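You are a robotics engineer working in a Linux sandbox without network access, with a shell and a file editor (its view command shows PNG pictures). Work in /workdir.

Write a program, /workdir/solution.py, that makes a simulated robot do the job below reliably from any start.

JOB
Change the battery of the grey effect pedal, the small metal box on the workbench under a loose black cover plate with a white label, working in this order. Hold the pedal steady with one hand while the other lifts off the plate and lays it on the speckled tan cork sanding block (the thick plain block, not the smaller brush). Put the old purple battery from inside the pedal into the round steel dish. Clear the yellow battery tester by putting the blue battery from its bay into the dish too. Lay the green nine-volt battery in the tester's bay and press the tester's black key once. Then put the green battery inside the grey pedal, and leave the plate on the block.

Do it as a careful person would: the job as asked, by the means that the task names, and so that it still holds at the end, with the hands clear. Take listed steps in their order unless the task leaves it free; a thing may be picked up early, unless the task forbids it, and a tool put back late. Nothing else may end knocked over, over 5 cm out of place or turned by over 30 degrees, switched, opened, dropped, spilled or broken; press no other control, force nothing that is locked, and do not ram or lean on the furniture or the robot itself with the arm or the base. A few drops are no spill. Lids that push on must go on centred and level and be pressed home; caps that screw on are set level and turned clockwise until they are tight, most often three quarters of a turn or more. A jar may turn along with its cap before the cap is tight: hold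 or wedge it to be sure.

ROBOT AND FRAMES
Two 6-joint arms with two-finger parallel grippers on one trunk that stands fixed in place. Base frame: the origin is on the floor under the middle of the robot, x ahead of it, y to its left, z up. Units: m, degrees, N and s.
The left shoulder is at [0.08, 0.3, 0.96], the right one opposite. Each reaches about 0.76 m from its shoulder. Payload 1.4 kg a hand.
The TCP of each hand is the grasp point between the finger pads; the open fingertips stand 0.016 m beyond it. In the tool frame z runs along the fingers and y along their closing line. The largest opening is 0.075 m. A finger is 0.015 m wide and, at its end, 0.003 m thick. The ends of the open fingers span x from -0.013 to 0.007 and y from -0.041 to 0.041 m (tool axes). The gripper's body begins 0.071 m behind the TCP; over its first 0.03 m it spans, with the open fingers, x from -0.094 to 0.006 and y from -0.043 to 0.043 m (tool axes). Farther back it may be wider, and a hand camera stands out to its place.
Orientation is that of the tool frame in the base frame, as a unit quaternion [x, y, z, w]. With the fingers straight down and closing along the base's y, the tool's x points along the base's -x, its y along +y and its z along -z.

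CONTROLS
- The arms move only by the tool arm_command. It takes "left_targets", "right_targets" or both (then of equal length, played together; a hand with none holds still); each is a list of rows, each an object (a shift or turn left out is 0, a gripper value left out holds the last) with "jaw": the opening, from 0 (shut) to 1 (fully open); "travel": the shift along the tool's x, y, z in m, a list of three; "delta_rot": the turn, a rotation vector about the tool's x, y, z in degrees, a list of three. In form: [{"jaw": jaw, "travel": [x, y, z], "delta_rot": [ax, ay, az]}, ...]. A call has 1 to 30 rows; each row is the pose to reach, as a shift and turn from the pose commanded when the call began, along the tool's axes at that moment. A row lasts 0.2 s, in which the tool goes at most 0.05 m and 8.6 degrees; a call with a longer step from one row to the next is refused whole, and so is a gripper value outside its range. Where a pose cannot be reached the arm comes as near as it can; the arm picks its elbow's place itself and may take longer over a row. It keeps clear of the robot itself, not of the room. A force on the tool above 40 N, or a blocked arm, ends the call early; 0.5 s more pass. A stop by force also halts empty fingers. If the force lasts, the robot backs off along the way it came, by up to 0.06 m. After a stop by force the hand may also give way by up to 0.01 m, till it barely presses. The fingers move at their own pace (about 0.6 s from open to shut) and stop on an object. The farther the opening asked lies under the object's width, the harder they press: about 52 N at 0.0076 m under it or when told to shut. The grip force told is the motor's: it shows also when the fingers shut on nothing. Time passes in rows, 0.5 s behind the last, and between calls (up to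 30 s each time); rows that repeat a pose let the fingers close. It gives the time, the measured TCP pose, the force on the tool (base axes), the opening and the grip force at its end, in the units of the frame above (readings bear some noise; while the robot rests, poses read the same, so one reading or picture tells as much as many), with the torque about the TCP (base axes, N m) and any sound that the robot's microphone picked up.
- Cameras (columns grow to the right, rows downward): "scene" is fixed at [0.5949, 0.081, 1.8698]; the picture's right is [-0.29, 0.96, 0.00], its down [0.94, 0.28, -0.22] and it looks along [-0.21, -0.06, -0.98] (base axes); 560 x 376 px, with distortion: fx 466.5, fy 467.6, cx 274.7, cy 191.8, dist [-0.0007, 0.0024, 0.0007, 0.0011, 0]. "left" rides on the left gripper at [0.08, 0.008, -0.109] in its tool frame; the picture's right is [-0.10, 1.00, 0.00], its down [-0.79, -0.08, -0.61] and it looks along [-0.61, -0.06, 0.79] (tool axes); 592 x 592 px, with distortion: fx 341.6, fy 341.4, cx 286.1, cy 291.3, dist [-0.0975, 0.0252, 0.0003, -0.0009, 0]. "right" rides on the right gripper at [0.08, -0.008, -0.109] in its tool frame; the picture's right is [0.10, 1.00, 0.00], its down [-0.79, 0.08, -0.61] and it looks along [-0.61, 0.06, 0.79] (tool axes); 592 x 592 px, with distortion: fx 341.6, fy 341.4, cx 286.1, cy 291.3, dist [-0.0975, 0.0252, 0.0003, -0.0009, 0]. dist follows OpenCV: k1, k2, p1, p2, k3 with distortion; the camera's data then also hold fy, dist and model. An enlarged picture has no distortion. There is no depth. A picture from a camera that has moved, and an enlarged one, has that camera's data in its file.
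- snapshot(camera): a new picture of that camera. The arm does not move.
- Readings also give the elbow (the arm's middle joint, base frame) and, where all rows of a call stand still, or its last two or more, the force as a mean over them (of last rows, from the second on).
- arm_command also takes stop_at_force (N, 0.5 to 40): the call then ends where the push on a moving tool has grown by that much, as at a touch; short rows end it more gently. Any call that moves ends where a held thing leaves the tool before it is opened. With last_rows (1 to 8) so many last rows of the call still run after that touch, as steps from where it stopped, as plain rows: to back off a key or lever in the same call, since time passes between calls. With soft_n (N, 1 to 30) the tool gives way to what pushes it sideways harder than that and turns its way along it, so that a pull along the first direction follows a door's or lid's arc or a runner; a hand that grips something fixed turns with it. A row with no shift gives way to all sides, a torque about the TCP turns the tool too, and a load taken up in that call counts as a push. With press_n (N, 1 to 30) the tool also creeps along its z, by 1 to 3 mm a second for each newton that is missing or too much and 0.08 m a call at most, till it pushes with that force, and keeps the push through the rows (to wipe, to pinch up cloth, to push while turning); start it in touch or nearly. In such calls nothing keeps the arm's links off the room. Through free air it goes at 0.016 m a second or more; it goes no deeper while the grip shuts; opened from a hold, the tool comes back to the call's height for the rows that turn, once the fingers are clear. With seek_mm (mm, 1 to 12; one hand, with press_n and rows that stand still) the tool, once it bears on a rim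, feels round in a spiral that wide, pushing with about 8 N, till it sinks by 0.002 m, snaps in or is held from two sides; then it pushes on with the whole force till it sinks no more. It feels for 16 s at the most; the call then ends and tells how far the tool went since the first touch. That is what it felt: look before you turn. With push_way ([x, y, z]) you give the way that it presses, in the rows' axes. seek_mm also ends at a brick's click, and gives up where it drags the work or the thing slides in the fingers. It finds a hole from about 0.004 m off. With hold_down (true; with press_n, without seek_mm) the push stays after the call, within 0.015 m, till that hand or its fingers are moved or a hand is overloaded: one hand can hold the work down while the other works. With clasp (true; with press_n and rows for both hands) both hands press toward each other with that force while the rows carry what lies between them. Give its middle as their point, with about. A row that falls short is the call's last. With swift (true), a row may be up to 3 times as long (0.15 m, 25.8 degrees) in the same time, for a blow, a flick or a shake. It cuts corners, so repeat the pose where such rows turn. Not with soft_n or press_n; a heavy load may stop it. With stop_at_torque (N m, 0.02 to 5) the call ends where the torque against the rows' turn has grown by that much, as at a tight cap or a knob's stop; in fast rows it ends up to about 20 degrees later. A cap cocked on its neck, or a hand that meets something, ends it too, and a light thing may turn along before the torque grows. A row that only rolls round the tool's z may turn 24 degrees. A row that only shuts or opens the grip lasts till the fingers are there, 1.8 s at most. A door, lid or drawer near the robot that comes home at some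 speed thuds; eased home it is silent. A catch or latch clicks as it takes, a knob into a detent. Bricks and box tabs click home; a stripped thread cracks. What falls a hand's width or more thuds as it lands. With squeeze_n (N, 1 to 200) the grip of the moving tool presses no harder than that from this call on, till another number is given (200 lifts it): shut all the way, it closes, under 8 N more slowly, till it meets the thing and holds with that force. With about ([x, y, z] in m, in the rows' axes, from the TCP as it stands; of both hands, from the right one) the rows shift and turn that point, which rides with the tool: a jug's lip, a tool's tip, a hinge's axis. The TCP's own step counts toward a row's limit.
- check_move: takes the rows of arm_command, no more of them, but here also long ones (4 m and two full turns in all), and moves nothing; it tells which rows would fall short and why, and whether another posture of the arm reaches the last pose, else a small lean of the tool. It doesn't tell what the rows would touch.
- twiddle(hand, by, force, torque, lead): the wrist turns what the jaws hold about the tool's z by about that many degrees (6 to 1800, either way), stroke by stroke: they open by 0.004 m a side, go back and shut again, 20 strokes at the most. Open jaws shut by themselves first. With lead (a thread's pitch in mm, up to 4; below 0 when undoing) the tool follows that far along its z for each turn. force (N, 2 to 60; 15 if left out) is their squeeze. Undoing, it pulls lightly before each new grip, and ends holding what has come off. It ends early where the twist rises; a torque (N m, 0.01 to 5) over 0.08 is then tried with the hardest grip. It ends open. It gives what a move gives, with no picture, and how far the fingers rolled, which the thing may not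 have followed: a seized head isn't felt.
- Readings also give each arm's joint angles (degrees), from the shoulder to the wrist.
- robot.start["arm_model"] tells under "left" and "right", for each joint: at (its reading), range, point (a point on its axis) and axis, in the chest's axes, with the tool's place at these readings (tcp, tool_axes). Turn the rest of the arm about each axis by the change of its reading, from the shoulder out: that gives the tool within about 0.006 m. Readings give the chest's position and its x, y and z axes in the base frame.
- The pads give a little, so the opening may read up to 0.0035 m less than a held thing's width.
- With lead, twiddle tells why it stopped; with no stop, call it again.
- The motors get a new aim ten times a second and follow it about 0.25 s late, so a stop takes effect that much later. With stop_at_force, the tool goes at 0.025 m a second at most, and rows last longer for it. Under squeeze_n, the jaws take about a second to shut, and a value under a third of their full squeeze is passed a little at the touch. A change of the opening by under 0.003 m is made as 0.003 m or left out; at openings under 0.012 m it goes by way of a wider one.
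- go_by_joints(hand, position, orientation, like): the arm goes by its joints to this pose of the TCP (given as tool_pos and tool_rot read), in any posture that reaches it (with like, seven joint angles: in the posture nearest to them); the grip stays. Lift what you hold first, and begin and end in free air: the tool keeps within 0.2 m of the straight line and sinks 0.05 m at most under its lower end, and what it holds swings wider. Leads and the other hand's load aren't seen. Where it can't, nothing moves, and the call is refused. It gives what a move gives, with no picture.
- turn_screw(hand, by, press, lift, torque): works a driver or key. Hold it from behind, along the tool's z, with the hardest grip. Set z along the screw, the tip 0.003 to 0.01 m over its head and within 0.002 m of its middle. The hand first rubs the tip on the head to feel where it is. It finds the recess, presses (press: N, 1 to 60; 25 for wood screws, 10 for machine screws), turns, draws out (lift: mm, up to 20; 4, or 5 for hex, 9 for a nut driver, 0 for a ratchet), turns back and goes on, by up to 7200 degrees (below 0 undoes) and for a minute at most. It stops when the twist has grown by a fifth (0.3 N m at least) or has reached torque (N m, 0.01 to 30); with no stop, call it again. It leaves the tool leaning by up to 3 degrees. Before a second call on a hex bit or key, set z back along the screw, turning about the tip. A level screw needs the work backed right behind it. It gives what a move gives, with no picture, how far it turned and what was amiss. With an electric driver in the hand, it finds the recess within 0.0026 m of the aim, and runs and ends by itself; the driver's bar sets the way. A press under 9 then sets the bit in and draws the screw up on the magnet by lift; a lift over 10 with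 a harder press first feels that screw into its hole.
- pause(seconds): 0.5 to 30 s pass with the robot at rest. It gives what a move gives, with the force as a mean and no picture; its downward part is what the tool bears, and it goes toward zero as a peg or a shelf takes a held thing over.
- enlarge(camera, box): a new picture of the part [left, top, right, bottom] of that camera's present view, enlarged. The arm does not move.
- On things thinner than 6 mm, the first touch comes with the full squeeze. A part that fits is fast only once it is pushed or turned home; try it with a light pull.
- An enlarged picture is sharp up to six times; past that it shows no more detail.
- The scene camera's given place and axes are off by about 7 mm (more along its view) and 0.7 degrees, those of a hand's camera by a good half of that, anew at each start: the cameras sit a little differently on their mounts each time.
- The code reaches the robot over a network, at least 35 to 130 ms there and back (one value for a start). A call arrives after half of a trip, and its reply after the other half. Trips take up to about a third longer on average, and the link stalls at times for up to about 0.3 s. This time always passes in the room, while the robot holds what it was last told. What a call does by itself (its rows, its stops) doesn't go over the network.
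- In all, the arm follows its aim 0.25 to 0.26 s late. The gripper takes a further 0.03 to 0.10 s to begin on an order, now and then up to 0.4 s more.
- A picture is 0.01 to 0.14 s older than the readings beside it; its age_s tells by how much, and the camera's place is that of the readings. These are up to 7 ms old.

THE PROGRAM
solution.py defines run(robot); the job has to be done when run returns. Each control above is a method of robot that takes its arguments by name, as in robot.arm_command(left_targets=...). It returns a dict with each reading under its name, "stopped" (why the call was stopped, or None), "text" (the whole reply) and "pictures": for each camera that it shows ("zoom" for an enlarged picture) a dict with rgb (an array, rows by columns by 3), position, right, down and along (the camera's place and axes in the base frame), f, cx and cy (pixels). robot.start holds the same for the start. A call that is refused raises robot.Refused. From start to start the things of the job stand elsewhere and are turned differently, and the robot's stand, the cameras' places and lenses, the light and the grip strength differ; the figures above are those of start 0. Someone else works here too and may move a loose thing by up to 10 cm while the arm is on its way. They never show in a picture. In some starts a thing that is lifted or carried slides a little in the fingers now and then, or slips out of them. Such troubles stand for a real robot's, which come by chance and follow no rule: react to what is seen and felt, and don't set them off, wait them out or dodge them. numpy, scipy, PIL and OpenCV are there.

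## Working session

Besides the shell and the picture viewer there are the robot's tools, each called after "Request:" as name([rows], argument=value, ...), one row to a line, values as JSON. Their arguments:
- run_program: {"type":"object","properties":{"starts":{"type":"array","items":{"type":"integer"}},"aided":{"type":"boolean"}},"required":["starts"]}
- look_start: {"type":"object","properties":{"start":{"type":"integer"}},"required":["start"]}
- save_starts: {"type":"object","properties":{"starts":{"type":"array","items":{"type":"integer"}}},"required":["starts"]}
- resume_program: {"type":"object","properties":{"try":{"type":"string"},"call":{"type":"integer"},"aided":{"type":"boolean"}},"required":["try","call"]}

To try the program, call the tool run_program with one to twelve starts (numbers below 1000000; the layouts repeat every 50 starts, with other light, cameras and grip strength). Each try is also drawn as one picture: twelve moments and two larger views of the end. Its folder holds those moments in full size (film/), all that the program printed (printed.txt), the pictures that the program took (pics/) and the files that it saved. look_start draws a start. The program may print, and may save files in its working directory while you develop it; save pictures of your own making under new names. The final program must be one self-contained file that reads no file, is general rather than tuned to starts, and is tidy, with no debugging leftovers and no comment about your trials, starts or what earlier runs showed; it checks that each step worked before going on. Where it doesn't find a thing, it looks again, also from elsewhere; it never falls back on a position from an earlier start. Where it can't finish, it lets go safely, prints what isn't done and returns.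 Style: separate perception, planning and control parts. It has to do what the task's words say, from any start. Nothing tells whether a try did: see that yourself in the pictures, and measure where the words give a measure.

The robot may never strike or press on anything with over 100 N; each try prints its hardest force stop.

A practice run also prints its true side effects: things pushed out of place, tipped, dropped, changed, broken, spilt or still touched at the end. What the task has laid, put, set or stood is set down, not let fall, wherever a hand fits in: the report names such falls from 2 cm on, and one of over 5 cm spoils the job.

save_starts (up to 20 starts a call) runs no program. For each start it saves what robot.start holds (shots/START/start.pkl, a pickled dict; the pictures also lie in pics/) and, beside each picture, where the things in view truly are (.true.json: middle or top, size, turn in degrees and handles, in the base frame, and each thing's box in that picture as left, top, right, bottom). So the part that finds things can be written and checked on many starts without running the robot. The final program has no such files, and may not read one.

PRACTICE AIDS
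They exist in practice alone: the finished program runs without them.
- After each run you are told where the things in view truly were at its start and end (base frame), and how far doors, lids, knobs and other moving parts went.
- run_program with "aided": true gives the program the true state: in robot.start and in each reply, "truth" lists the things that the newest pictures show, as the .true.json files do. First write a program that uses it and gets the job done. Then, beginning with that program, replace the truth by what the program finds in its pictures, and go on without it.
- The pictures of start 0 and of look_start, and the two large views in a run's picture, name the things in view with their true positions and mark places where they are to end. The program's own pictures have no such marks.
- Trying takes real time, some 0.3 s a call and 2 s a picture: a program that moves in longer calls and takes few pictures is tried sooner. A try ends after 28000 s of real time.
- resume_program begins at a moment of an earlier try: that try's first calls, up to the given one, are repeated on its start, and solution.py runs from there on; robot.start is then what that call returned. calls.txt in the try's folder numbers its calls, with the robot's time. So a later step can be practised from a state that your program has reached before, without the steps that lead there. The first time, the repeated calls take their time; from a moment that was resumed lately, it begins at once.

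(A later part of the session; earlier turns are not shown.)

```bash
cd /workdir; cat src/34_scene.py
```

```text
# ======================================================================================
# Perception: keeping track of the things
# ======================================================================================

class Scene:
    """Where the things of the job are believed to be."""

    def __init__(self):
        self.pedal, self.plate = Thing("pedal", pedal_shape()), Thing("plate", plate_shape())
        self.tester, self.block = Thing("tester", tester_shape()), Thing("block", block_shape())
        self.dish = Thing("dish", dish_shape())
        self.purple, self.blue, self.green = self.batteries = [
            Thing(f"{colour} battery", battery_shape(colour)) for colour in ("purple", "blue", "green")]
        self.things = [self.plate, self.pedal, self.tester, self.block, self.dish, *self.batteries]
        self.opened = False

    def standing(self, *but):
        return [t for t in self.things if t.pose is not None and not t.held and t not in but]

    def exposed(self):
        """The things worth looking for: not those in a hand or under the plate."""
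        hidden = self.block if self.opened else self.purple
        return [thing for thing in self.things if not thing.held and thing is not hidden]

    def loose(self, thing):
        """Whether a thing may lie on others, in any attitude."""
        return thing in self.batteries or (thing is self.plate and self.opened)

    def support(self, xy, *but):
        """The height of the uppermost surface at a place."""
        heights = BENCH + np.arange(140) * 0.5 * MM
        column = np.c_[np.tile(xy[:2], (len(heights), 1)), heights]
        solid = [heights[t.shape.distance(t.pose.local(column)) < 0.2 * MM] for t in self.standing(*but)]
        return np.concatenate([[BENCH], *solid]).max()

    def skyline(self, xy, radius, *but):
        """The top of the tallest thing within a radius of a place."""
        tops = [BENCH]
        for thing in self.standing(*but):
            beside = np.abs(thing.pose.local([*xy[:2], thing.pose.p[2]])) - thing.shape.extent
            if np.linalg.norm(np.maximum(beside, 0)) < radius:
                tops.append(thing.pose(thing.shape.balls[:, :3])[:, 2].max())
        return max(tops)

    def settled(self, thing):
        """The pose in which a thing that was let go just over a surface comes to lie."""
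        axes, half = upright(thing)
        frame = thing.pose @ axes
        middle = (*frame.p[:2], self.support(frame.p, thing) + half[2])
        return Pose(middle, turn(Z, frame.yaw)) @ axes.inverse()

    @staticmethod
    def borne_out(fit, thing, margin=0.0):
        if fit.seen[thing.name] < 14:
            return False
        if thing.shape.colour is None:
            return fit.quality(thing) >= 0.52 + margin
        return fit.quality(thing) >= 0.6 + margin and fit.colouring(thing) > 0.3

    def track(self, view, camera_spread, screens=(), close=True):
        """Match a picture with the beliefs; gives the fit, the things in it, and those missing.

        Only a close picture moves a belief. `screens` are further things that hide others.
        """
        others = self.standing() + list(screens)
        subjects = [t for t in self.standing() if len(Edges(view, view.pose, t, others)) >= 14
                    and not (close and np.linalg.norm(t.pose.p - view.pose.p) > 0.42)]
        fit, missing = None, []
        while subjects:
            last, fit = fit, Fit(view, camera_spread,
                                 [(t, t.doubt if close else t.doubt + ROUGH) for t in subjects],
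                                 [t for t in others if t not in subjects])
            if last is None:
                fit.search()
            else:
                fit.poses = [last.camera] + [last.pose_of(thing) for thing in subjects]
                fit.refine((3, 2, 1.5, 1.5))
            found = [thing for thing in subjects if self.borne_out(fit, thing)]
            missing += [t for t in subjects if t not in found and fit.quality(t) < 0.35
                        and fit.seen[t.name] >= 20 and fit.shown[t.name] > 0.4]
            if found == subjects:
                level = np.diag([0, 0, 1, 1, 1, 0])
                for thing in found * close:
                    thing.pose, thing.doubt = fit.pose_of(thing), FINE + level @ fit.covariance(thing) @ level
                return fit, found, missing
            subjects = found
        return None, [], missing

    def find(self, thing, view, camera, screens=(), margin=0.0):
        """Look for a thing all over a picture; tells whether it was there."""
        others, best = self.standing(thing) + list(screens), (0, None)
        for pose, doubt in self._guesses(thing, view, camera):
            fit = Fit(view, spread(0, 0), [(thing.at(pose), doubt)], others, camera)
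            fit.search(draws=16 if doubt is TUMBLED else 8, keep=2)
            merit = (fit.quality(thing) * min(1, 0.7 + fit.shown[thing.name] / 2) - 0.004 * fit.cost
                     - 0.15 * (doubt is TUMBLED))
            if merit > best[0] and fit.shown[thing.name] > 0.3 and self.borne_out(fit, thing, margin):
                best = merit, fit
                if merit > 0.85:
                    break
        if best[1] is None:
            return False
        self._adopt(thing, best[1].pose_of(thing), best[1].covariance(thing))
        return True

    def _adopt(self, thing, pose, doubt):
        """Believe a pose, the way round that is likeliest, and level if it is nearly so."""
        twins = [pose @ twin for twin in thing.shape.twins]
        if thing.pose is not None:
            twins.sort(key=lambda twin: twin.gap(thing.pose)[1])
        elif thing is self.pedal and self.plate.pose is not None:
            twins.sort(key=lambda twin: twin.local(self.plate.pose.p)[0])
        thing.pose, thing.doubt = twins[0], ROUGH + doubt
        if self.loose(thing) and np.less(thing.pose.gap(self.settled(thing)), (8 * MM, 8)).all():
            thing.pose, thing.doubt = self.settled(thing), ROUGH

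    def _guesses(self, thing, view, camera):
        """Poses that the thing may have in a picture, each with its spread."""
        shape, level, loose = thing.shape, spread(4 * MM, 6, 0, 0), self.loose(thing)
        if thing.pose is not None:
            yield thing.pose, thing.doubt + level
        else:
            yield from ((pose, level) for pose in self._first_guesses(thing))
        floor = BENCH + (0.01 if loose else 2 * self.pedal.shape.foot * (thing is self.plate))
        top = floor + shape.foot + shape.extent[2]
        spots = [spot for spot in Overhead(view, camera, top).spots(shape) if spot[0] > 0.25]
        if not loose:
            yield from ((Pose((x, y, floor + shape.foot), turn(Z, yaw)), level) for _, x, y, yaw in spots)
            return
        sides = [np.eye(3), turn(X, 90), turn(Y, 90), turn(Y, -90)] if shape.colour else [np.eye(3)]
        for side, (_, x, y, yaw) in itertools.product(sides, spots[:3]):
            height = np.abs(side[2]) @ shape.extent
            sight = np.array([x, y, top]) - camera.p
            ray = camera.p + np.outer((np.arange(0.95, BENCH - MM, -2 * MM) + height - camera.p[2])
                                      / sight[2], sight)
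            middle = next(p for p in ray if p[2] - height <= self.support(p, thing) + 1.1 * MM)
            middle[2] = self.support(middle, thing) + height
            yield Pose(middle, turn(Z, yaw) @ side), level
            if middle[2] > ray[-1, 2] + 3 * MM and self.support(ray[-1], thing) == BENCH:
                yield Pose(ray[-1], turn(Z, yaw) @ side), level
            if side is sides[0]:
                yield Pose(middle + Z * 5 * MM, turn(Z, yaw)), TUMBLED

    def _first_guesses(self, thing):
        """Where the task's words put a thing: under the plate, in the pedal or in the bay."""
        if thing is self.pedal and self.plate.pose is not None:
            under = Pose([*self.plate.pose.p[:2], BENCH + thing.shape.foot], turn(Z, self.plate.pose.yaw))
            return [under @ Pose(X * x * MM) for x in (24, -24, 12, -12, 0)]
        if thing is self.purple and self.pedal.pose is not None:
            return [self.pedal.pose @ Pose(COMPARTMENT + Z * thing.shape.foot, turn(Z, -90))]
        if thing is self.blue and self.tester.pose is not None:
            return [self.tester.pose @ Pose(BAY + Z * thing.shape.foot)]
        return []

    @staticmethod
    def read_print(battery, view, camera):
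        """Turn the belief about a battery end for end if the print on its face says so."""
        word = np.array([(x, y, 8.5) for x in (-16, -14, -12, -10, 9, 11, 13) for y in (3, 4.5, 6)]) * MM
        pose = battery.pose @ Pose(R=turn(X, 180 * (battery.pose.R[2, 2] < -0.5)))
        poses = [pose @ twin for twin in battery.shape.twins]
        pixels = np.array([view.project(pose(word), camera) for pose in poses])
        shown = view.shows(pixels).all(0)
        if shown.sum() >= 8 and pose.R[:, 2] @ unit(camera.p - pose.p) > 0.3:
            here, there = view.sample(view.rgb.min(-1), pixels[:, shown]).mean(1)
            battery.pose = poses[int(there > 1.1 * here)]

    @staticmethod
    def bare_places(view, camera):
        """Places on the bare bench, each with its distance from anything else in the picture."""
        chart = Overhead(view, camera, BENCH)
        valid = chart.look("valid") > 0.5
        bare = cv2.medianBlur(np.uint8((chart.look("wood") > 0.5) | ~valid), 5)
        room = cv2.distanceTransform(bare, cv2.DIST_L2, 5) * chart.CELL * valid
        return [(chart.CORNER + chart.CELL * np.array([i, j]), room[i, j])
                for i in range(40, 200, 8) for j in range(110, 370, 8) if room[i, j] > 0.028]


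class Calibration:
    """Where a tool truly is: offsets of the joints and a twist, learned from its camera."""

    def __init__(self, model):
        self.model, self.state, self.last = model, np.zeros(12), None
        self.cov = np.zeros((12, 12))
        self.cov[:6, :6] = np.diag(np.square([0.3, 0.7, 0.9, 1.3, 1.3, 2.0]))
        self.cov[6:, 6:] = spread(11 * MM, 1.0, 6 * MM)

    def pose(self, q):
        return self.model.forward(q + self.state[:6])[0].nudged(self.state[6:])

    def solve(self, poses):
        """Joint readings at which the tool truly has these poses, and their margins."""
        back = Rotation.from_rotvec(-self.state[9:]).as_matrix()
        q, margin = self.model.inverse(poses.p.reshape(-1, 3) - self.state[6:9],
                                       back @ poses.R.reshape(-1, 3, 3))
        shape = poses.p.shape[:-1]
        return (q - self.state[:6]).reshape(*shape, 6), margin.reshape(shape)

    def _slopes(self, q, point):
        tool, slopes = self.model.slopes(q + self.state[:6])
        slopes = np.hstack([slopes, np.eye(6)])
        slopes[:3] += np.cross(slopes[3:].T, point - self.pose(q).p).T
        return slopes

    def expect(self, q, camera):
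        """The spread of the camera's pose; it has grown with the way since the last picture."""
        way = 1.0 if self.last is None else min(1.0, np.linalg.norm(q - self.last) / 30)
        self.cov[6:, 6:] += spread((0.6 + 1.0 * way) * MM, 0.08 + 0.3 * way)
        self.last, slopes = q, self._slopes(q, camera.p)
        return slopes @ self.cov @ slopes.T

    def learn(self, q, fit):
        slopes = self._slopes(q, fit.priors[0].p)
        before, after = slopes @ self.cov @ slopes.T, fit.covariance()
        gain = self.cov @ slopes.T @ np.linalg.inv(before)
        self.state = self.state + gain @ fit.priors[0].twist_to(fit.camera)
        self.cov = self.cov - gain @ (before - after) @ gain.T
```

```bash
cd /workdir; cat src/40_arm_model.py src/41_goals.py
```

```text
# ======================================================================================
# Planning: the arm's geometry
# ======================================================================================

class Kinematics:
    """A turret, three pitch joints in one plane, a wrist that swings out of it, and a roll."""

    def __init__(self, model, chest):
        self.joints = [k for k, axis in enumerate(model["axis"]) if np.linalg.norm(axis) > 0.5]
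        self.at = np.array(model["at"])[self.joints]
        self.limits = np.array(model["range"])[self.joints]
        self.points = chest(np.array(model["point"])[self.joints])
        self.axes = unit(np.array(model["axis"])[self.joints] @ chest.R.T)
        self.tool = chest @ Pose(model["tcp"],
                                 Rotation.from_matrix(np.array(model["tool_axes"]).T).as_matrix())
        wrist = self.points[5] + self.axes[5] * (self.axes[5] @ (self.points[4] - self.points[5]))
        self.wrist_in_tool = self.tool.local(wrist)
        outward = np.cross(self.axes[1], Z)
        shoulder, elbow, knuckle, centre = (
            complex((p - self.points[0]) @ outward, p[2]) for p in (*self.points[1:4], wrist))
        self.shoulder, self.links = shoulder, np.array([elbow - shoulder, knuckle - elbow])
        self.last_link = centre - knuckle
        self.signs = np.array([np.sign(self.axes[0, 2]), 1, 1, 1,
                               np.sign(np.cross(self.axes[4], self.tool.R[:, 2]) @ self.axes[1]),
                               np.sign(self.axes[5] @ self.tool.R[:, 2])])
        self.pitch_at = np.angle(complex(self.tool.R[:, 2] @ outward, self.tool.R[2, 2]))
        self.zero = self._angles(self.tool.p[None], self.tool.R[None])[0][0]

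    def forward(self, q):
        """The tool's pose, and a point on each joint's axis with that axis."""
        moved, points, axes = Pose(), [], []
        for point, axis, angle in zip(self.points, self.axes, q - self.at):
            points.append(moved(point))
            axes.append(moved.R @ axis)
            R = turn(axis, angle)
            moved = moved @ Pose(point - R @ point, R)
        return moved @ self.tool, np.array(points), np.array(axes)

    def slopes(self, q):
        """The tool's pose, and its twist for a degree of each joint."""
        tool, points, axes = self.forward(q)
        return tool, np.radians(np.vstack([np.cross(axes, tool.p - points).T, axes.T]))

    def _angles(self, p, R):
        wrist = p + R @ self.wrist_in_tool
        flat = (wrist - self.points[0]) * [1, 1, 0]
        outward = unit(flat)
        normal, along = np.cross(Z, outward), R[:, :, 2]
        pitch = np.arctan2(along[:, 2], (along * outward).sum(1))
        span = (np.linalg.norm(flat, axis=1) + 1j * wrist[:, 2] - self.shoulder
                - self.last_link * np.exp(1j * (pitch - self.pitch_at)))
        a, b = np.abs(self.links)
        cosine = (np.abs(span) ** 2 + a * a - b * b) / (2 * a * np.abs(span))
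        upper = a * np.exp(1j * (np.angle(span) + np.arccos(np.clip(cosine, -1, 1))))
        first, second = -np.angle(upper), -np.angle(span - upper)
        hinge = np.cross(along, normal)
        angles = np.stack([np.arctan2(outward[:, 1], outward[:, 0]), first, second - first,
                           -pitch - second, np.arcsin((along * normal).sum(1)),
                           np.arctan2((hinge * R[:, :, 1]).sum(1), -(hinge * R[:, :, 0]).sum(1))], 1)
        return np.degrees(angles), np.abs(cosine) - 1

    def inverse(self, p, R):
        """Joint angles for arrays of poses, and how many degrees each keeps from its limits."""
        angles, excess = self._angles(p, R)
        middle = self.limits.mean(1)
        q = middle + wrap(self.at + self.signs * (angles - self.zero) - middle)
        margin = np.minimum(q - self.limits[:, 0], self.limits[:, 1] - q).min(1)
        return q, np.minimum(margin, -excess * 600)


def finger_section(z):
    """Back edge (x) and thickness of a finger at z along the tool, in mm."""
    return (np.interp(z, [-55, -48, -32, 16], [-94, -72, -49, -5]),
            np.interp(z, [-62, -14, 16], [23, 7, 3]))


@functools.lru_cache(64)
def hand_balls(opening, side):
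    """Balls (x, y, z, radius) that cover a hand, in its tool frame; the fingers are points."""
    half, balls = opening / MM / 2, []
    for z in (*np.arange(16, -21, -3), -26, -33, -40, -48, -55):
        back, thick = finger_section(z)
        for x, y, s in itertools.product(np.linspace(6.5, back, 3 if z > -10 else 5),
                                         (0, thick), (1, -1)):
            balls.append((x, s * (half + y), z, 0))
    wide = max(half + 17, 32)
    balls += [(x, y, -76, 18) for x in np.linspace(-80, -8, 4) for y in np.linspace(-wide, wide, 5)]
    balls += [(-44, 0, z, 36) for z in (-115, -145, -175, -205)]
    balls += [(x, 0, -124, 12) for x in (0, 20, 40, 60)] + [(88, 8 * side, -122, 22)]
    return np.array(balls) * MM


def clearance(balls, pose, things, cap=0.03, floor=True):
    """The least gap between balls carried at `pose` and the things or the bench."""
    points, radii = pose(balls[:, :3]), balls[:, 3]
    gap = min(cap, (points[:, 2] - radii).min() - BENCH) if floor else cap
    for thing in things:
        local = thing.pose.local(points)
        near = (np.abs(local) < thing.shape.extent + (radii + gap)[:, None]).all(1) if gap > 0 else []
        if np.any(near):
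            gap = min(gap, (thing.shape.distance(local[near]) - radii[near]).min())
    return gap


def hand_shape(opening, side):
    """A hand as boxes, for the other hand to keep away from."""
    half, shape = opening / MM / 2, Shape()
    for low, high in ((-4, 16), (-24, -4), (-42, -24), (-58, -42)):
        back, thick = finger_section(low)
        shape.box((back, 6.5), (-half - thick, half + thick), (low, high))
    shape.box((-98, 10), (-max(half + 35, 50), max(half + 35, 50)), (-96, -58))
    shape.box((-85, -5), (-40, 40), (-260, -96)).box((-5, 70), (-10, 10), (-136, -112))
    return shape.box((68, 108), (8 * side - 20, 8 * side + 20), (-142, -102)).done()


# ======================================================================================
# Planning: where things are to go
# ======================================================================================

class Goal:
    """Where a thing may be set down, in the frame of an anchor, and whether it is there.

    It may be let go tilted (degrees) or a little high (mm), at a cost. `flat` asks for a thing
    that lies on its broad face.
    """

    tilts, drops, tolerance, flat = (-16, -8, 8, 16), (0, 3, 6), 1.0 * MM, False

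    def __init__(self, scene, anchor):
        self.scene, self.anchor, self._spots = scene, anchor, None

    def forget(self):
        self._spots = None

    def spots(self, thing):
        """Costs and poses of the thing at the moment of letting go."""
        if self._spots is None:
            costs, spots = [], []
            leans = [(0, 0), *itertools.product(self.tilts, (0, 1))]
            for (cost, rest), (tilt, axis) in itertools.product(self.rests(thing), leans):
                spot = rest @ Pose(R=turn(upright(thing.at(rest))[0].R[:, axis], tilt))
                sunk = lowest(thing.shape.balls, rest) - lowest(thing.shape.balls, spot)
                costs += [cost + (tilt / 12) ** 2 + drop / 6 for drop in self.drops]
                spots += [spot.raised(sunk + drop * MM) for drop in self.drops]
            self._spots = np.array(costs), Pose.stack(spots)
        return self._spots

    @staticmethod
    def lying(thing, x, y, floor, yaw):
        """The thing with the same face up as now, and its length turned by `yaw`."""
        axes, half = upright(thing)
        length = axes.R[np.argmax(np.abs(axes.R[:, :2]) @ half[:2]), :2]
        yaw -= math.degrees(math.atan2(length[1], length[0]))
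        return Pose((x, y, floor + half[2]), turn(Z, yaw)) @ axes.inverse()

    def crowding(self, thing, rest, room):
        """A cost that grows as the thing comes within `room` of others."""
        gap = clearance(thing.shape.balls, self.anchor.pose @ rest,
                        self.scene.standing(thing, self.anchor), room, floor=False)
        return 2 * (1 - gap / room) ** 2 if gap > 2 * MM else np.inf

    def offset(self, thing):
        return self.anchor.pose.local(thing.pose.p)


class OnBlock(Goal):
    tilts, drops, tolerance = (-5, 5), (0,), 2.0 * MM

    def rests(self, thing):
        for yaw, x, y in itertools.product(range(0, 360, 30), (0, -10, 10), (0, -3, 3)):
            rest = self.lying(thing, x * MM, y * MM, self.anchor.shape.extent[2], yaw)
            cost = (yaw % 180 > 0) * 2.5 + abs(x) / 12 + abs(y) / 8 + self.crowding(thing, rest, 0.01)
            if cost < np.inf:
                yield cost, rest

    def met(self, thing):
        return (np.abs(self.offset(thing) - Z * 0.0165) < [0.03, 0.018, 0.006]).all()


class InDish(Goal):
    drops, tolerance = (0,), 3 * MM

    def rests(self, thing):
        places = [(0, 0)] + [26 * MM * turn(Z, angle)[:2, 0] for angle in range(0, 360, 45)]
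        for (x, y), yaw in itertools.product(places, range(0, 360, 30)):
            rest = self.lying(thing, x, y, DishShape.BOTTOM * MM, yaw)
            far = np.linalg.norm(rest(thing.shape.balls[:, :3])[:, :2], axis=1).max()
            cost = (max(0, 1 - (DishShape.FLOOR * MM - far) / 0.012) + 1.5 * (x == y == 0)
                    + self.crowding(thing, rest, 0.015))
            if cost < np.inf:
                yield cost, rest

    def met(self, thing):
        offset = self.offset(thing)
        return np.linalg.norm(offset[:2]) < DishShape.FLOOR * MM - 0.006 and offset[2] < 0.02


class InBay(Goal):
    tilts, flat = (-7, 7), True

    def rests(self, thing):
        """Best with the terminals toward the tester's contacts."""
        return [(0.0, self.lying(thing, *BAY, 0)), (9.0, self.lying(thing, *BAY, 180))]

    def met(self, thing):
        return (np.abs(self.offset(thing) - BAY - Z * 0.0085) < [0.007, 0.007, 0.003]).all()


class InPedal(Goal):
    flat = True

    def rests(self, thing):
        """Best the same way round as the old battery lay."""
        return [(cost, self.lying(thing, *COMPARTMENT, yaw)) for cost, yaw in ((0.0, -90), (1.0, 90))]

    def met(self, thing):
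        return (np.abs(self.offset(thing) - Z * 0.002) < [0.05, 0.026, 0.008]).all()


class OnBench(Goal):
    """Bare places (cost, xy, yaw) at which to change the grip or the hand."""

    tilts, drops, tolerance = (-8, 8), (0,), 3 * MM

    def __init__(self, scene, places):
        super().__init__(scene, Thing("bench", None, Pose(Z * BENCH)))
        self.places = places

    def rests(self, thing):
        for cost, xy, yaw in self.places:
            rest = self.lying(thing, *xy, 0, yaw)
            cost += self.crowding(thing, rest, 0.012)
            if cost < np.inf:
                yield cost, rest


class RolledFlat(OnBench):
    """Bare places at which to lay a thing that stands on a narrow face onto a broad one."""

    tilts = (-28, -14, 14, 28)

    def rests(self, thing):
        for side in (0, 180):
            yield from super().rests(thing.at(Pose(thing.pose.p, turn(X, side))))
```

```bash
cd /workdir; cat src/42_grasps.py src/60_drive.py
```

```text
# ======================================================================================
# Planning: grasps, places and routes
# ======================================================================================

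SAFE_HEIGHT = BENCH + 0.062
TIP = np.array([0.75, 0.0, 16.0]) * MM
Move = collections.namedtuple("Move", "cost hand anchor tool opening")
Move.__doc__ = "A tool pose in the frame of the thing `anchor`, and the opening to go with it."


@functools.lru_cache(None)
def fingertips(pitch, depth, level):
    """The tool pose whose fingers reach `depth` below z = 0, centred on x = 0 at z = -level."""
    R = lean(0, pitch)
    outline = np.array([(6.5, 0, -40), (6.5, 0, 16), (-5, 0, 16), (-49, 0, -32)]) * MM @ R.T
    height = -depth - outline[:, 2].min()
    above = outline[:, 2] + height + level
    crossings = [np.interp(0, sorted(above[k:k + 2]), outline[k:k + 2, 0][np.argsort(above[k:k + 2])])
                 for k in range(3) if above[k] * above[k + 1] < 0]
    return Pose((-np.mean(crossings), 0, height), R)


def upright(thing):
    """A turn that renames the thing's axes so that z points up, and its half sizes then."""
    up = int(np.argmax(np.abs(thing.pose.R[2])))
    order = [(up + 1) % 3, (up + 2) % 3, up]
    R = np.eye(3)[:, order] * ([1, 1, 1] if thing.pose.R[2, up] > 0 else [1, -1, -1])
    return Pose(R=R), thing.shape.extent[order]


def grasps(thing, few=False):
    """Ways to take a box from above: their costs, and the tool's poses in the box's frame."""
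    axes, half = upright(thing)
    thin, costs, grips = half[2] < 3 * MM, [], []
    depths = {9: 0, 2.5: 3} if thin else {7: 0.3} if few else {11: 0, 8: 0.15, 6: 0.5, 4.5: 1.0}
    for quarter in range(4):
        length, width = half[quarter % 2], 2 * half[1 - quarter % 2]
        if width > OPENING - 2 * MM:
            continue
        frame = axes @ Pose(R=turn(Z, 90 * quarter))
        shifts = np.arange(-52, 53, 2) if thin else (0, -7, 7) if length > 0.02 and not few else (0,)
        for pitch, (depth, cost), shift in itertools.product(range(-30, 55, 5), depths.items(), shifts):
            tool = fingertips(pitch, depth * MM, min(half[2], depth * MM / 2))
            costs.append(cost + (pitch / 50) ** 2 + (0.012 if thin else 0.04) * abs(shift))
            grips.append(frame @ tool.shifted((shift * MM, 0, half[2])))
    return np.array(costs), Pose.stack(grips)


def width_at(thing, grip):
    return 2 * thing.shape.extent[np.argmax(np.abs(grip.R[:, 1]))]


def openings(thing, grip, spares):
    return {min(OPENING, round(width_at(thing, grip) + spare * MM, 3)) for spare in spares}


def lowest(balls, pose):
    return (pose(balls[:, :3])[:, 2] - balls[:, 3]).min()


class Planner:
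    """Chooses tool poses that an arm reaches with room around the hand."""

    RELAY = 2.5

    def __init__(self, scene):
        self.scene, self.setbacks, self.places = scene, [], []

    def headroom(self, pose, balls, *but):
        """How far to raise a pose for its balls to be over everything near it."""
        return max(0.0, self.scene.skyline(pose.p, 0.04, *but) + 6 * MM - lowest(balls, pose))

    def lift(self, thing, pose):
        return max(0.02, self.headroom(pose, thing.shape.balls, thing))

    @staticmethod
    def strain(hand, tools, lift):
        """The cost of nearing the arm's limits at each pose or on the way up from it."""
        margin = np.minimum(*(hand.calibration.solve(tools.raised(z))[1] for z in (0, lift)))
        return np.where(margin > 4, np.maximum(22 - margin, 0) ** 2 / 220, np.inf)

    def wariness(self, tools):
        """The cost of being like a tool pose that led to a mishap."""
        return sum(2.5 * np.exp(-((tools.p - failed.p) ** 2).sum(-1) / 0.02 ** 2
                                - ((tools.R - failed.R) ** 2).sum((-2, -1)) / 0.3)
                   for failed in self.setbacks)

    def ranked(self, hand, anchor, costs, tools, lift, obstacles, widths, limit=np.inf):
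        """Moves in the order of their cost, which grows as the gaps beside the hand narrow.

        `tools` are in the anchor's frame; `widths(tool)` gives the openings to choose from.
        """
        placed = anchor.pose @ tools
        costs, ready = costs + self.strain(hand, placed, lift) + self.wariness(placed), []
        for k in np.argsort(costs)[:400]:
            while ready and ready[0][0] <= costs[k]:
                yield heapq.heappop(ready)[2]
            if costs[k] >= limit:
                break
            options = [(np.inf, 0)]
            for opening in widths(tools[k]):
                balls = hand_balls(opening, hand.sign)
                gap = clearance(balls, placed[k].raised(3 * MM), obstacles, 7 * MM) / MM
                if gap > 0.7 and clearance(balls, placed[k], obstacles, MM) > -0.2 * MM:
                    options.append((costs[k] + (7 - gap) ** 2 / 12, opening))
            cost, opening = min(options)
            if cost < limit:
                heapq.heappush(ready, (cost, k, Move(cost, hand, anchor, tools[k], opening)))
        for _, _, move in sorted(ready):
            yield move

    def picks(self, hand, thing, costs, grips, screens=(), limit=np.inf):
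        obstacles = [t for t in self.scene.standing() if t.name != thing.name] + [thing, *screens]
        return self.ranked(hand, thing, costs, grips, self.lift(thing, thing.pose), obstacles,
                           lambda grip: openings(thing, grip, (5, 8, 14)), limit)

    def place(self, hand, thing, grip, goal, screens=(), limit=np.inf):
        """The best way to set down a thing held at `grip` (the tool's pose in its frame)."""
        costs, spots = goal.spots(thing)
        if not len(costs):
            return None
        lift = self.lift(thing, goal.anchor.pose @ spots[0])
        return next(self.ranked(hand, goal.anchor, costs, spots @ grip, lift,
                                self.scene.standing(thing) + list(screens),
                                lambda _: openings(thing, grip, (4, 10)), limit), None)

    def transfer(self, hands, thing, goal, screens=()):
        """The best pick that also lets the hand set the thing down at the goal, or None."""
        choice, limit, options = None, np.inf, grasps(thing)
        for hand in hands:
            for pick in self.picks(hand, thing, *options, screens):
                if pick.cost >= limit:
                    break
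                place = self.place(hand, thing, pick.tool, goal, screens, limit - pick.cost)
                if place:
                    limit = pick.cost + place.cost
                    choice = pick._replace(cost=limit)
        return choice

    def stops(self, near=None):
        """Bare places on the bench, in all headings; if `near` a place, only the best few."""
        places = [(4 * max(0, 1 - room / 0.06) + (0 if near is None else 8 * np.linalg.norm(xy - near[:2])), xy)
                  for xy, room in self.places]
        places = sorted(places, key=lambda place: place[0])[:None if near is None else 24]
        return [(cost, xy, yaw) for cost, xy in places for yaw in range(0, 360, 30)]

    def relay(self, hands, thing, goal, limit):
        """A stop on the bench that gets the thing to the goal in two carries, or None.

        The first carry may have begun.
        """
        costs, grips = grasps(thing, few=True)
        carrier = next((hand for hand in hands if hand.load is thing), None)
        if carrier:
            costs, grips = np.r_[costs, np.inf], Pose.stack([*grips, carrier.grip])
        legs = np.full((2, len(hands), len(costs)), np.inf)
        for (h, hand), k in itertools.product(enumerate(hands), np.flatnonzero(costs < np.inf)):
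            first = carrier is None and next(self.picks(hand, thing, costs[k:k + 1], grips[k:k + 1]), None)
            second = self.place(hand, thing, grips[k], goal, limit=8)
            legs[:, h, k] = first.cost if first else np.inf, costs[k] + second.cost if second else np.inf
        if carrier:
            legs[0, hands.index(carrier), -1] = 0.0
        stops, bench = self.stops(), OnBench(self.scene, [])
        if not stops:
            return None
        rests = Pose.stack([bench.lying(thing, *xy, 0, yaw) for _, xy, yaw in stops])
        placed = bench.anchor.pose @ rests
        strains = np.array([self.strain(hand, placed[:, None] @ grips, 0.03) for hand in hands])
        bounds = [self.RELAY + stop[0] for stop in stops] + (legs[:, :, None] + strains).min((1, 3)).sum(0)
        choice = None
        for k in np.argsort(bounds)[:250]:
            if bounds[k] >= limit:
                break
            cost = self.RELAY + stops[k][0] + bench.crowding(thing, rests[k], 0.012)
            for leg in legs:
                moves = [next(self.picks(hand, thing.at(placed[k]), leg[h], grips, limit=limit - cost), None)
                         for h, hand in enumerate(hands) if cost < limit]
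                cost += min([move.cost for move in moves if move], default=np.inf)
            if cost < limit:
                limit, choice = cost, OnBench(self.scene, [stops[k]])
        return choice

    def next_carry(self, hands, thing, goal, screens, detours):
        """The pick to make next and its goal, which may be a stop on the way; or None."""
        if goal.flat and abs(thing.pose.R[2, 2]) < 0.7 and detours < 3:
            stop = RolledFlat(self.scene, self.stops(thing.pose.p))
            pick = self.transfer(hands, thing, stop)
            if pick:
                return pick, stop
        goal.forget()
        pick = self.transfer(hands, thing, goal, screens)
        limit = np.inf if pick is None else pick.cost - 2 * detours
        if thing.shape.colour and limit > 6:
            stop = self.relay(hands, thing, goal, limit)
            if stop is None and pick is None:
                stop = OnBench(self.scene, self.stops(np.array([0.45, 0.0])))
            first = stop and self.transfer(hands, thing, stop)
            if first:
                return first, stop
        return pick and (pick, goal)

    def set_down(self, hands, carrier, stop, goal, screens):
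        """Where and how the carrier can put its load: as planned, or else as best it can."""
        thing = carrier.load
        choices = (lambda: stop, lambda: goal,
                   lambda: thing.shape.colour and self.relay(hands, thing, goal, np.inf),
                   lambda: OnBench(self.scene, self.stops(thing.pose.p)))
        for choice in filter(None, (choose() for choose in choices)):
            choice.forget()
            move = self.place(carrier, thing, carrier.grip, choice, screens)
            if move:
                return move, choice
        return None

    def hold(self, hand):
        """A pinch on a corner of the pedal's wall that the plate leaves free."""
        costs, tools = [], []
        for sx, sy, skew, pitch, way in itertools.product(
                (1, -1), (1, -1), (-15, -8, 0, 8, 15), range(10, 55, 5), (90, -90)):
            corner = Pose(np.array([56.2 * sx, 32.2 * sy, 24]) * MM,
                          turn(Z, math.degrees(math.atan2(sy, sx)) + way + skew))
            costs.append((skew / 15) ** 2 + (pitch / 50) ** 2)
            tools.append(corner @ fingertips(pitch, 9 * MM, 0.0))
        return next(self.ranked(hand, self.scene.pedal, np.array(costs), Pose.stack(tools), 0.02,
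                                self.scene.standing(), lambda _: (0.022, 0.026)), None)

    def press(self, hand):
        """The shut fingertips on the middle of the tester's key."""
        tester = self.scene.tester
        yaws, pitches = np.mgrid[-60:61:15, 5:50:5].reshape(2, -1)
        tools = Pose.stack([Pose(KEY, turn(Z, yaw - tester.pose.yaw)) @ fingertips(pitch, 0.0, -MM)
                            for yaw, pitch in zip(yaws, pitches)])
        return next(self.ranked(hand, tester, (pitches / 30) ** 2 + (yaws / 150) ** 2, tools, 0.02,
                                self.scene.standing(tester), lambda _: (0.0,)), None)

    @staticmethod
    def viewpoint(hand, point, distance, swing=0.0):
        """Joint angles from which the hand's camera has a good look at a point, or None."""
        bearing = math.degrees(math.atan2(*(point - hand.drive.model.points[0])[1::-1]))
        for share, pitch in itertools.product((1, 0), range(0, 45, 4)):
            R = lean(0.6 * bearing + share * swing, pitch)
            tool = Pose(point - R @ [0.028, 0, distance], R)
            q, margin = hand.calibration.solve(
                tool.raised(max(0, SAFE_HEIGHT + 0.015 - lowest(hand.balls(), tool))))
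            if margin > 10:
                return q
        return None

    @staticmethod
    def route(hand, goal, screens):
        """Joint waypoints to a place above `goal`, raised at the shoulder till the way is clear."""
        balls = hand.balls()

        def risen(q, height):
            while lowest(balls, hand.calibration.pose(q)) < height and q[1] > -60:
                q = q - np.eye(6)[1] * 0.4
            return q
        for height in SAFE_HEIGHT + np.arange(16) * 0.008:
            a, b = risen(hand.drive.q, height), risen(goal, height)
            poses = [hand.calibration.pose(a + (b - a) * share) for share in np.linspace(0, 1, 15)]
            if all(lowest(balls, pose) > SAFE_HEIGHT - 2 * MM
                   and clearance(balls, pose, screens) > 4 * MM for pose in poses[1:-1]):
                break
        return [a, b, risen(goal, SAFE_HEIGHT)]


# ======================================================================================
# Control: driving the joints
# ======================================================================================

class Mishap(Exception):
    """Something went otherwise than planned; the step can be tried again."""


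class Slip(Mishap):
    """A load left the fingers."""


class Misplaced(Mishap):
    """A thing is not where the plan had it."""


class Stuck(Exception):
    """The job cannot go on."""


class Drive:
    """Moves one arm's joints to where they are wanted, allowing for their friction.

    A joint rests short of its command by `PLAY`, on the side it came from, plus a `bias`.
    """

    PLAY = np.array([0.15, 0.5, 0.4, 0.33, 0.2, 0.2])

    def __init__(self, robot, side):
        self.robot, self.side = robot, side
        chest = Pose(robot.start["chest position"], np.array(robot.start["chest axes"]).T)
        self.model = Kinematics(robot.start["arm_model"][side], chest)
        self.lag, self.bias, self.sounds = np.zeros(6), np.zeros(6), []
        self.tool = self.q = self.opening = None
        self.read(robot.start)

    def read(self, reply):
        def get(name):
            return reply[f"{self.side}_{name}"]
        self.tool = Pose(get("tool_pos"), Rotation.from_quat(get("tool_rot")).as_matrix())
        q = np.array(get("joint angles"))[self.model.joints]
        tool, slopes = self.model.slopes(q)
        self.q = q + np.linalg.pinv(slopes[:3]) @ (self.tool.p - tool.p)
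        self.opening = get("gripper_width")
        self.sounds.append(str(reply.get("heard", "")))

    def _commands(self, path, speed):
        """Joint commands, one for each row, that lead along the path."""
        lag, start, commands = self.lag, self.q, []
        for goal in path:
            way = goal - start
            poses = [self.model.forward(start + way * share)[0] for share in np.linspace(0, 1, 7)]
            shift, angle = 6 * np.max([a.gap(b) for a, b in zip(poses, poses[1:])], 0)
            count = max(1, math.ceil(shift / (0.2 * speed)), math.ceil(angle / 5.5))
            slack = self.bias + np.sign(way) * self.PLAY - lag
            lag = lag + np.clip(slack, -2 * np.abs(way), 2 * np.abs(way))
            if way.any():
                commands += [start + way * share + lag for share in np.r_[1:count + 1, count] / count]
            start = goal
        return commands

    def _play(self, commands, jaw=None, **options):
        """One call with a row for each joint command, and one more for the jaw if given."""
        last = self.q + self.lag
        origin = self.model.forward(last)[0].inverse()
        steps = [origin @ self.model.forward(command)[0] for command in commands]
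        rows = [{"travel": s.p.tolist(), "delta_rot": np.degrees(rotvec(s.R)).tolist()} for s in steps]
        if jaw is not None:
            rows.append({**(rows[-1] if rows else {}), "jaw": jaw})
        reply = self.robot.arm_command(**{f"{self.side}_targets": rows}, **options)
        self.read(reply)
        stopped = reply["stopped"] or next((key for key in reply if "out of reach" in key), None)
        self.lag = self.bias.copy() if stopped else [last, *commands][-1] - self.q
        return stopped

    def follow(self, path, speed=0.15, free=True):
        """Go through joint waypoints; gives the reason if the arm stopped early."""
        last_way = path[-1] - (self.q if len(path) == 1 else path[-2])
        commands = self._commands(path, speed)
        for first in range(0, len(commands), 30):
            stopped = self._play(commands[first:first + 30])
            if stopped:
                return stopped
        if free:
            self.bias += 0.6 * (np.abs(last_way) > 0.5) * np.clip(path[-1] - self.q, -1, 1)
        return None

    def jaws(self, opening, squeeze=None, relax=False):
        """Work the fingers; with `relax` the arm first stops pushing on what it touches."""
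        eased = self.q + self.bias + np.clip(self.lag - self.bias, -0.6 * self.PLAY, 0.6 * self.PLAY)
        self._play([eased] * 2 * relax, float(np.clip(opening / OPENING, 0, 1)),
                   **({"squeeze_n": squeeze} if squeeze else {}))
```

```bash
cd /workdir; cat src/62_hand.py src/64_lookout.py
```

```text
# ======================================================================================
# Control: a hand with its camera
# ======================================================================================

class Hand:
    """Moves a gripper in true coordinates, and knows what it holds."""

    def __init__(self, robot, side):
        self.robot, self.side, self.sign = robot, side, 1 if side == "left" else -1
        self.drive = Drive(robot, side)
        self.calibration = Calibration(self.drive.model)
        self.mount = self.drive.tool.inverse() @ View(robot.start["pictures"][side]).pose
        self.gains = None
        self.load = self.grip = self.firm_grip = None

    @property
    def pose(self):
        return self.calibration.pose(self.drive.q)

    def balls(self):
        balls = hand_balls(round(self.drive.opening, 3), self.sign)
        if self.load is None:
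            return balls
        load = self.load.shape.balls
        return np.vstack([balls, np.c_[self.grip.local(load[:, :3]), load[:, 3]]])

    def tip_balls(self):
        return self.balls()[:, 3] == 0

    def obstacle(self):
        return Thing(f"{self.side} hand", hand_shape(self.drive.opening, self.sign), self.pose)

    # Seeing

    def calibrate_mount(self):
        """Fix the camera's place on the hand by where it sees the fingertips."""
        view = View(self.robot.enlarge(camera=self.side, box=[156, 150, 426, 420])["pictures"]["zoom"])
        view.pose = self.drive.tool.inverse() @ view.pose
        fingers = Thing("fingers", fingers_shape(self.drive.opening), Pose())
        fit = Fit(view, spread(4.5 * MM, 0.35), [(fingers, spread(0, 0))]).search()
        if fit.quality(fingers) < 0.65:
            return False
        self.mount = fit.camera
        return True

    def view(self):
        picture = self.robot.snapshot(camera=self.side)["pictures"][self.side]
        view = View(picture, 1.0 if self.gains is None else self.gains)
        view.pose = self.pose @ self.mount
        balls = hand_balls(round(self.drive.opening, 3), self.sign)
        fingers, body = balls[:, 3] == 0, (balls[:, 3] > 0) & (balls[:, 0] < 0) & (balls[:, 2] > -0.1)
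        for part in (fingers & (balls[:, 1] > 0), fingers & (balls[:, 1] < 0), body):
            view.cover(self.pose(balls[part, :3]), balls[part, 3] + 1.5 * MM)
        if self.gains is None:
            self.gains = view.balance()
        return view

    def check_grip(self, view, others):
        """Measure how the load sits in the fingers: it may slide and swing between them."""
        load = self.load.at(self.pose @ self.firm_grip.inverse())
        slopes = np.kron(np.eye(2), self.pose.R)
        slopes[:3, 3:] = np.cross(self.pose.R.T, load.pose.p - self.pose(TIP)).T
        fits = []
        for slide, swing in ((1.2 * MM, 2), (5 * MM, 12)):
            play = np.diag(np.r_[slide, 0.8 * MM, slide, np.radians([1.5, swing, 1.5])] ** 2)
            fits.append(Fit(view, spread(0, 0), [(load, slopes @ play @ slopes.T)], others).search(12, 2))
            if fits[0].quality(load) > 0.88 and fits[0].cost < 12:
                break
        firm, loose = (fit.quality(load) - 0.01 * fit.cost for fit in (fits[0], fits[-1]))
        fit = fits[-1] if loose > firm + 0.12 else fits[0]
        if fit.quality(load) > 0.5:
            self.load.pose = fit.pose_of(load)
            self.grip = self.load.pose.inverse() @ self.pose
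            if fit is not fits[0]:
                self.firm_grip = self.grip

    def hide_in(self, view):
        """Mark this arm as hiding part of another camera's picture."""
        joints, balls = self.drive.model.forward(self.drive.q)[1], self.balls()
        for k in range(1, 4):
            view.cover(joints[k:k + 2], np.full(2, 0.045))
        for part in (balls[:, 2] > -0.06, (balls[:, 2] <= -0.06) & (balls[:, 0] < 0), balls[:, 0] >= 0.02):
            view.cover(self.pose(balls[part, :3]), balls[part, 3] + 4 * MM)

    # Moving

    def angles(self, pose):
        q, margin = self.calibration.solve(pose)
        if margin < 0.5:
            raise Mishap(f"the {self.side} arm does not reach there")
        return q

    def follow(self, path, speed, free=True):
        stopped = self.drive.follow(path, speed, free)
        if self.load is not None:
            self.load.pose = self.pose @ self.grip.inverse()
            if stopped:
                self.drive.jaws(0.0)
            if not self.has_load():
                lost = self._let_go(TUMBLED)
                raise Slip(f"the {lost.name} slipped out of the {self.side} hand", lost)
        if stopped:
            raise Mishap(f"the {self.side} arm stopped ({stopped})")

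    def go(self, pose, speed=0.06, free=True):
        """Move the tool along a straight line."""
        count = math.ceil(max(self.pose.gap(pose)[0], MM) / 0.025)
        way = [self.angles(self.pose.toward(pose, (k + 1) / count)) for k in range(count)]
        self.follow(way, speed, free)

    def rise(self, by, speed=0.06):
        """Straight up as far as the arm reaches, else up at the shoulder."""
        goal = self.pose.raised(by)
        if self.calibration.solve(goal)[1] > 2:
            self.go(goal, speed)
        else:
            self.follow([self.drive.q - np.eye(6)[1] * by / 0.008], speed)

    def miss(self, goal):
        """How far the tool is from a goal: across the fingers, along them, in height, in heading."""
        across = unit(goal.R[:, 1] * [1, 1, 0])
        error, along = goal.p - self.pose.p, np.cross(across, Z)
        return np.array([error @ across, error @ along, error[2],
                         math.degrees(math.asin(self.pose.R[:, 1] @ along))])

    def trim(self, goal, tolerance):
        """Small sideways corrections, made at the wrist, where friction matters least."""
        for _ in range(4):
            miss = self.miss(goal)[[0, 1, 3]]
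            if (np.abs(miss) < 0.6 * np.array([tolerance, 1.5 * tolerance, 1.2])).all():
                return
            across = unit(goal.R[:, 1] * [1, 1, 0])
            slopes = self.drive.model.slopes(self.drive.q)[1][:, 3:]
            slopes = np.array([across @ slopes[:3] / MM, np.cross(across, Z) @ slopes[:3] / MM,
                               np.degrees(slopes[5])])
            step = np.linalg.solve(slopes.T @ slopes + 0.05 * np.eye(3),
                                   slopes.T @ (miss * [1 / MM, 1 / MM, 1]))
            self.follow([self.drive.q + np.r_[0, 0, 0, 0.9 * np.clip(step, -2, 2)]], 0.03, free=False)

    def steer(self, goal, tolerance):
        """Bring the tool closer to a goal; tells whether it was there already."""
        miss, angle = np.abs(self.miss(goal)), self.pose.gap(goal)[1]
        if (miss < [tolerance, 1.5 * tolerance + 0.5 * MM, 4 * MM, 1.2 + tolerance / MM / 2]).all() and angle < 4:
            return True
        if miss[:3].max() > 4 * MM or angle > 3:
            self.go(goal)
        self.trim(goal, tolerance)
        return False

    def lower(self, point, push=0.0, slack=2 * MM):
        """Down to a point in the present attitude; gives how far above it the tool ends.

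        The arm is soft: aiming `push` lower only makes sure of a touch.
        """
        R, short = self.pose.R, 0.0
        for _ in range(2):
            self.go(Pose(point - Z * (push + min(short, 5 * MM)), R), 0.025, free=False)
            short = self.pose.p[2] - point[2]
            if short < slack:
                break
        return short

    # Gripping

    def _let_go(self, doubt):
        thing, self.load, self.grip, self.firm_grip = self.load, None, None, None
        thing.held, thing.doubt = False, doubt
        return thing

    def open(self, opening):
        if self.load is not None:
            self._let_go(TOUCHED)
            self.drive.jaws(opening, relax=True)
        elif abs(opening - self.drive.opening) > 1.5 * MM:
            self.drive.jaws(opening)

    def has_load(self):
        return -7 * MM < self.drive.opening - width_at(self.load, self.grip) < 4 * MM

    def take(self, thing, squeeze):
        """Shut the fingers on a thing, which centres it between them."""
        opening = self.drive.opening
        self.drive.jaws(0.0, squeeze)
        seat = self.pose.inverse() @ thing.pose
        axis = seat.R[:, np.argmax(np.abs(seat.R[1]))]
        seat = Pose(seat.p * [1, 0, 1], seat.nudged(np.r_[0, 0, 0, np.cross(axis * np.sign(axis[1]), Y)]).R)
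        self.load, self.grip = thing, seat.inverse()
        if not self.has_load():
            self._let_go(TUMBLED)
            self.drive.jaws(opening)
            raise Mishap(f"the {self.side} hand missed the {thing.name}")
        # A battery held by its ends is shorter where the fingers are over its terminals.
        missing = max(0.0, width_at(thing, self.grip) - self.drive.opening - MM)
        self.grip = self.firm_grip = self.grip.shifted(-X * abs(self.grip.R[0, 1]) * missing / 2)
        thing.held = True


# ======================================================================================
# Control: both hands, and getting the cameras to where they see
# ======================================================================================

class Crew:
    """The two hands, which keep out of each other's way."""

    def __init__(self, robot, planner):
        self.planner, self.holder = planner, None
        self.left, self.right = self.hands = Hand(robot, "left"), Hand(robot, "right")

    def free(self):
        return [hand for hand in self.hands if hand is not self.holder]

    def idle(self):
        return [hand for hand in self.free() if hand.load is None]

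    def carrier(self):
        return next((hand for hand in self.hands if hand.load is not None), None)

    def screens(self, hand):
        return [other.obstacle() for other in self.hands if other is not hand]

    def travel(self, hand, q):
        """Over everything to a place above `q`, once the other hand is out of the way."""
        self.park(*(other for other in self.idle() if other is not hand))
        self._travel(hand, q)

    def _travel(self, hand, q):
        route = self.planner.route(hand, q, self.screens(hand))
        hand.follow(route, 0.15 if hand.load is None else 0.11)

    def park(self, *hands):
        for hand in hands:
            rest = Pose((0.27, 0.34 * hand.sign, 1.06), lean(0, 15))
            if hand.pose.gap(rest)[0] > 0.04:
                self._travel(hand, hand.angles(rest))

    def withdraw(self, hand):
        """Straight up till the fingers and their load are over the things around them."""
        height = self.planner.headroom(hand.pose, hand.balls()[hand.tip_balls()])
        if height > 0:
            hand.rise(height + 2 * MM)


class Lookout:
    """Takes pictures and keeps the scene and the hands' calibrations up to date."""

    SWEEP = [(0.44, 0.12), (0.44, -0.12), (0.56, 0.2), (0.56, -0.2), (0.42, 0.32), (0.42, -0.32),
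             (0.54, 0.02), (0.54, -0.02), (0.64, 0.3), (0.64, -0.3), (0.62, 0.08), (0.62, -0.08)]

    def __init__(self, robot, scene, planner, crew):
        self.robot, self.scene, self.planner, self.crew = robot, scene, planner, crew
        self.gains, self.last = None, None

    def look(self, hand, *wanted):
        """One picture from a hand: it places the hand, its load and the things in view.

        Gives the things that it shows; those `wanted` or missing are sought all over it.
        """
        scene, view, screens = self.scene, hand.view(), self.crew.screens(hand)
        if hand.load is not None:
            hand.check_grip(view, scene.standing())
            screens.append(hand.load)
        camera_spread = hand.calibration.expect(hand.drive.q, view.pose)
        fit, seen, missing = scene.track(view, camera_spread, screens)
        camera, found = fit.camera if fit else view.pose, []
        for thing in scene.things:
            if thing in missing:
                thing.doubt = thing.doubt + ROUGH
            if thing not in seen and (thing in wanted or thing in missing):
                margin = 0.0 if thing in wanted and not thing.measured else 0.15
                found.append(scene.find(thing, view, camera, screens, margin))
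        if any(found):
            fit, seen, _ = scene.track(view, camera_spread, screens)
        if fit:
            hand.calibration.learn(hand.drive.q, fit)
            self.last = view, fit.camera
        if hand.load is not None:
            hand.load.pose = hand.pose @ hand.grip.inverse()
        return seen

    def survey(self):
        """A picture from the fixed camera, with the idle hands out of it; gives what it shows."""
        scene = self.scene
        self.crew.park(*self.crew.idle())
        view = View(self.robot.snapshot(camera="scene")["pictures"]["scene"],
                    1.0 if self.gains is None else self.gains)
        for hand in self.crew.hands:
            hand.hide_in(view)
        if self.gains is None:
            self.gains = view.balance()
        fit, seen, _ = scene.track(view, spread(3 * MM, 0.2), close=False)
        camera = fit.camera if fit else view.pose
        if len(self.crew.idle()) == 2:
            self.planner.places = scene.bare_places(view, camera)
        return seen + [thing for thing in scene.exposed() if thing not in seen
                       and scene.find(thing, view, camera, margin=0.12 * thing.measured)]

    def look_at(self, point, thing, distance, swing=0.0, hand=None):
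        """Look at a point with the given hand or the nearer one; tells if the thing is seen."""
        carrier = self.crew.carrier()
        viewers = [carrier] if carrier else self.crew.free()
        for viewer in sorted(viewers, key=lambda h: (h is not hand, -h.sign * point[1])):
            q = self.planner.viewpoint(viewer, point, distance, swing)
            if q is not None:
                self.crew.travel(viewer, q)
                return thing in self.look(viewer, thing)
        return False

    def inspect(self, thing, hand=None):
        """Measure a thing from close by, seeking it all over the bench if need be."""
        for point, distance, swing in self._leads(thing):
            if self.look_at(point, thing, distance, swing, hand):
                if (np.linalg.norm(thing.pose.p - point) < 0.04 and distance < 0.15
                        or self.look_at(thing.pose.p, thing, 0.105, 0.0, hand)):
                    if thing in self.scene.batteries:
                        self.scene.read_print(thing, *self.last)
                    return
        raise Stuck(f"the {thing.name} cannot be found")

    def _leads(self, thing):
        """Points to look at, each with a distance and a swing of the hand."""
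        if thing.pose is not None:
            yield thing.pose.p, 0.105, 0
            thing.doubt = thing.doubt + ROUGH
        self.survey()
        for distance, swing in ((0.105, 0), (0.13, 50), (0.09, -50)):
            if thing.pose is not None:
                yield thing.pose.p, distance, swing
        for swing, (x, y) in itertools.product((0, 45), self.SWEEP):
            yield np.array([x, y, BENCH]), 0.16, swing

    def get_ready(self):
        """Raise the hands, find the things from above, and calibrate each hand's camera."""
        crew = self.crew
        for hand in crew.hands:
            if hand.pose.p[2] < 0.98:
                hand.go(Pose((0.28, 0.3 * hand.sign, 1.0), lean(0, 4)), 0.12)
        self.survey()
        for hand in crew.hands:
            for x, y in ((0.46, 0.1), (0.5, 0.24), (0.46, 0.34)):
                crew.travel(hand, self.planner.viewpoint(hand, np.array([x, y * hand.sign, BENCH]), 0.16))
                if hand.calibrate_mount():
                    break
            self.look(hand)
```

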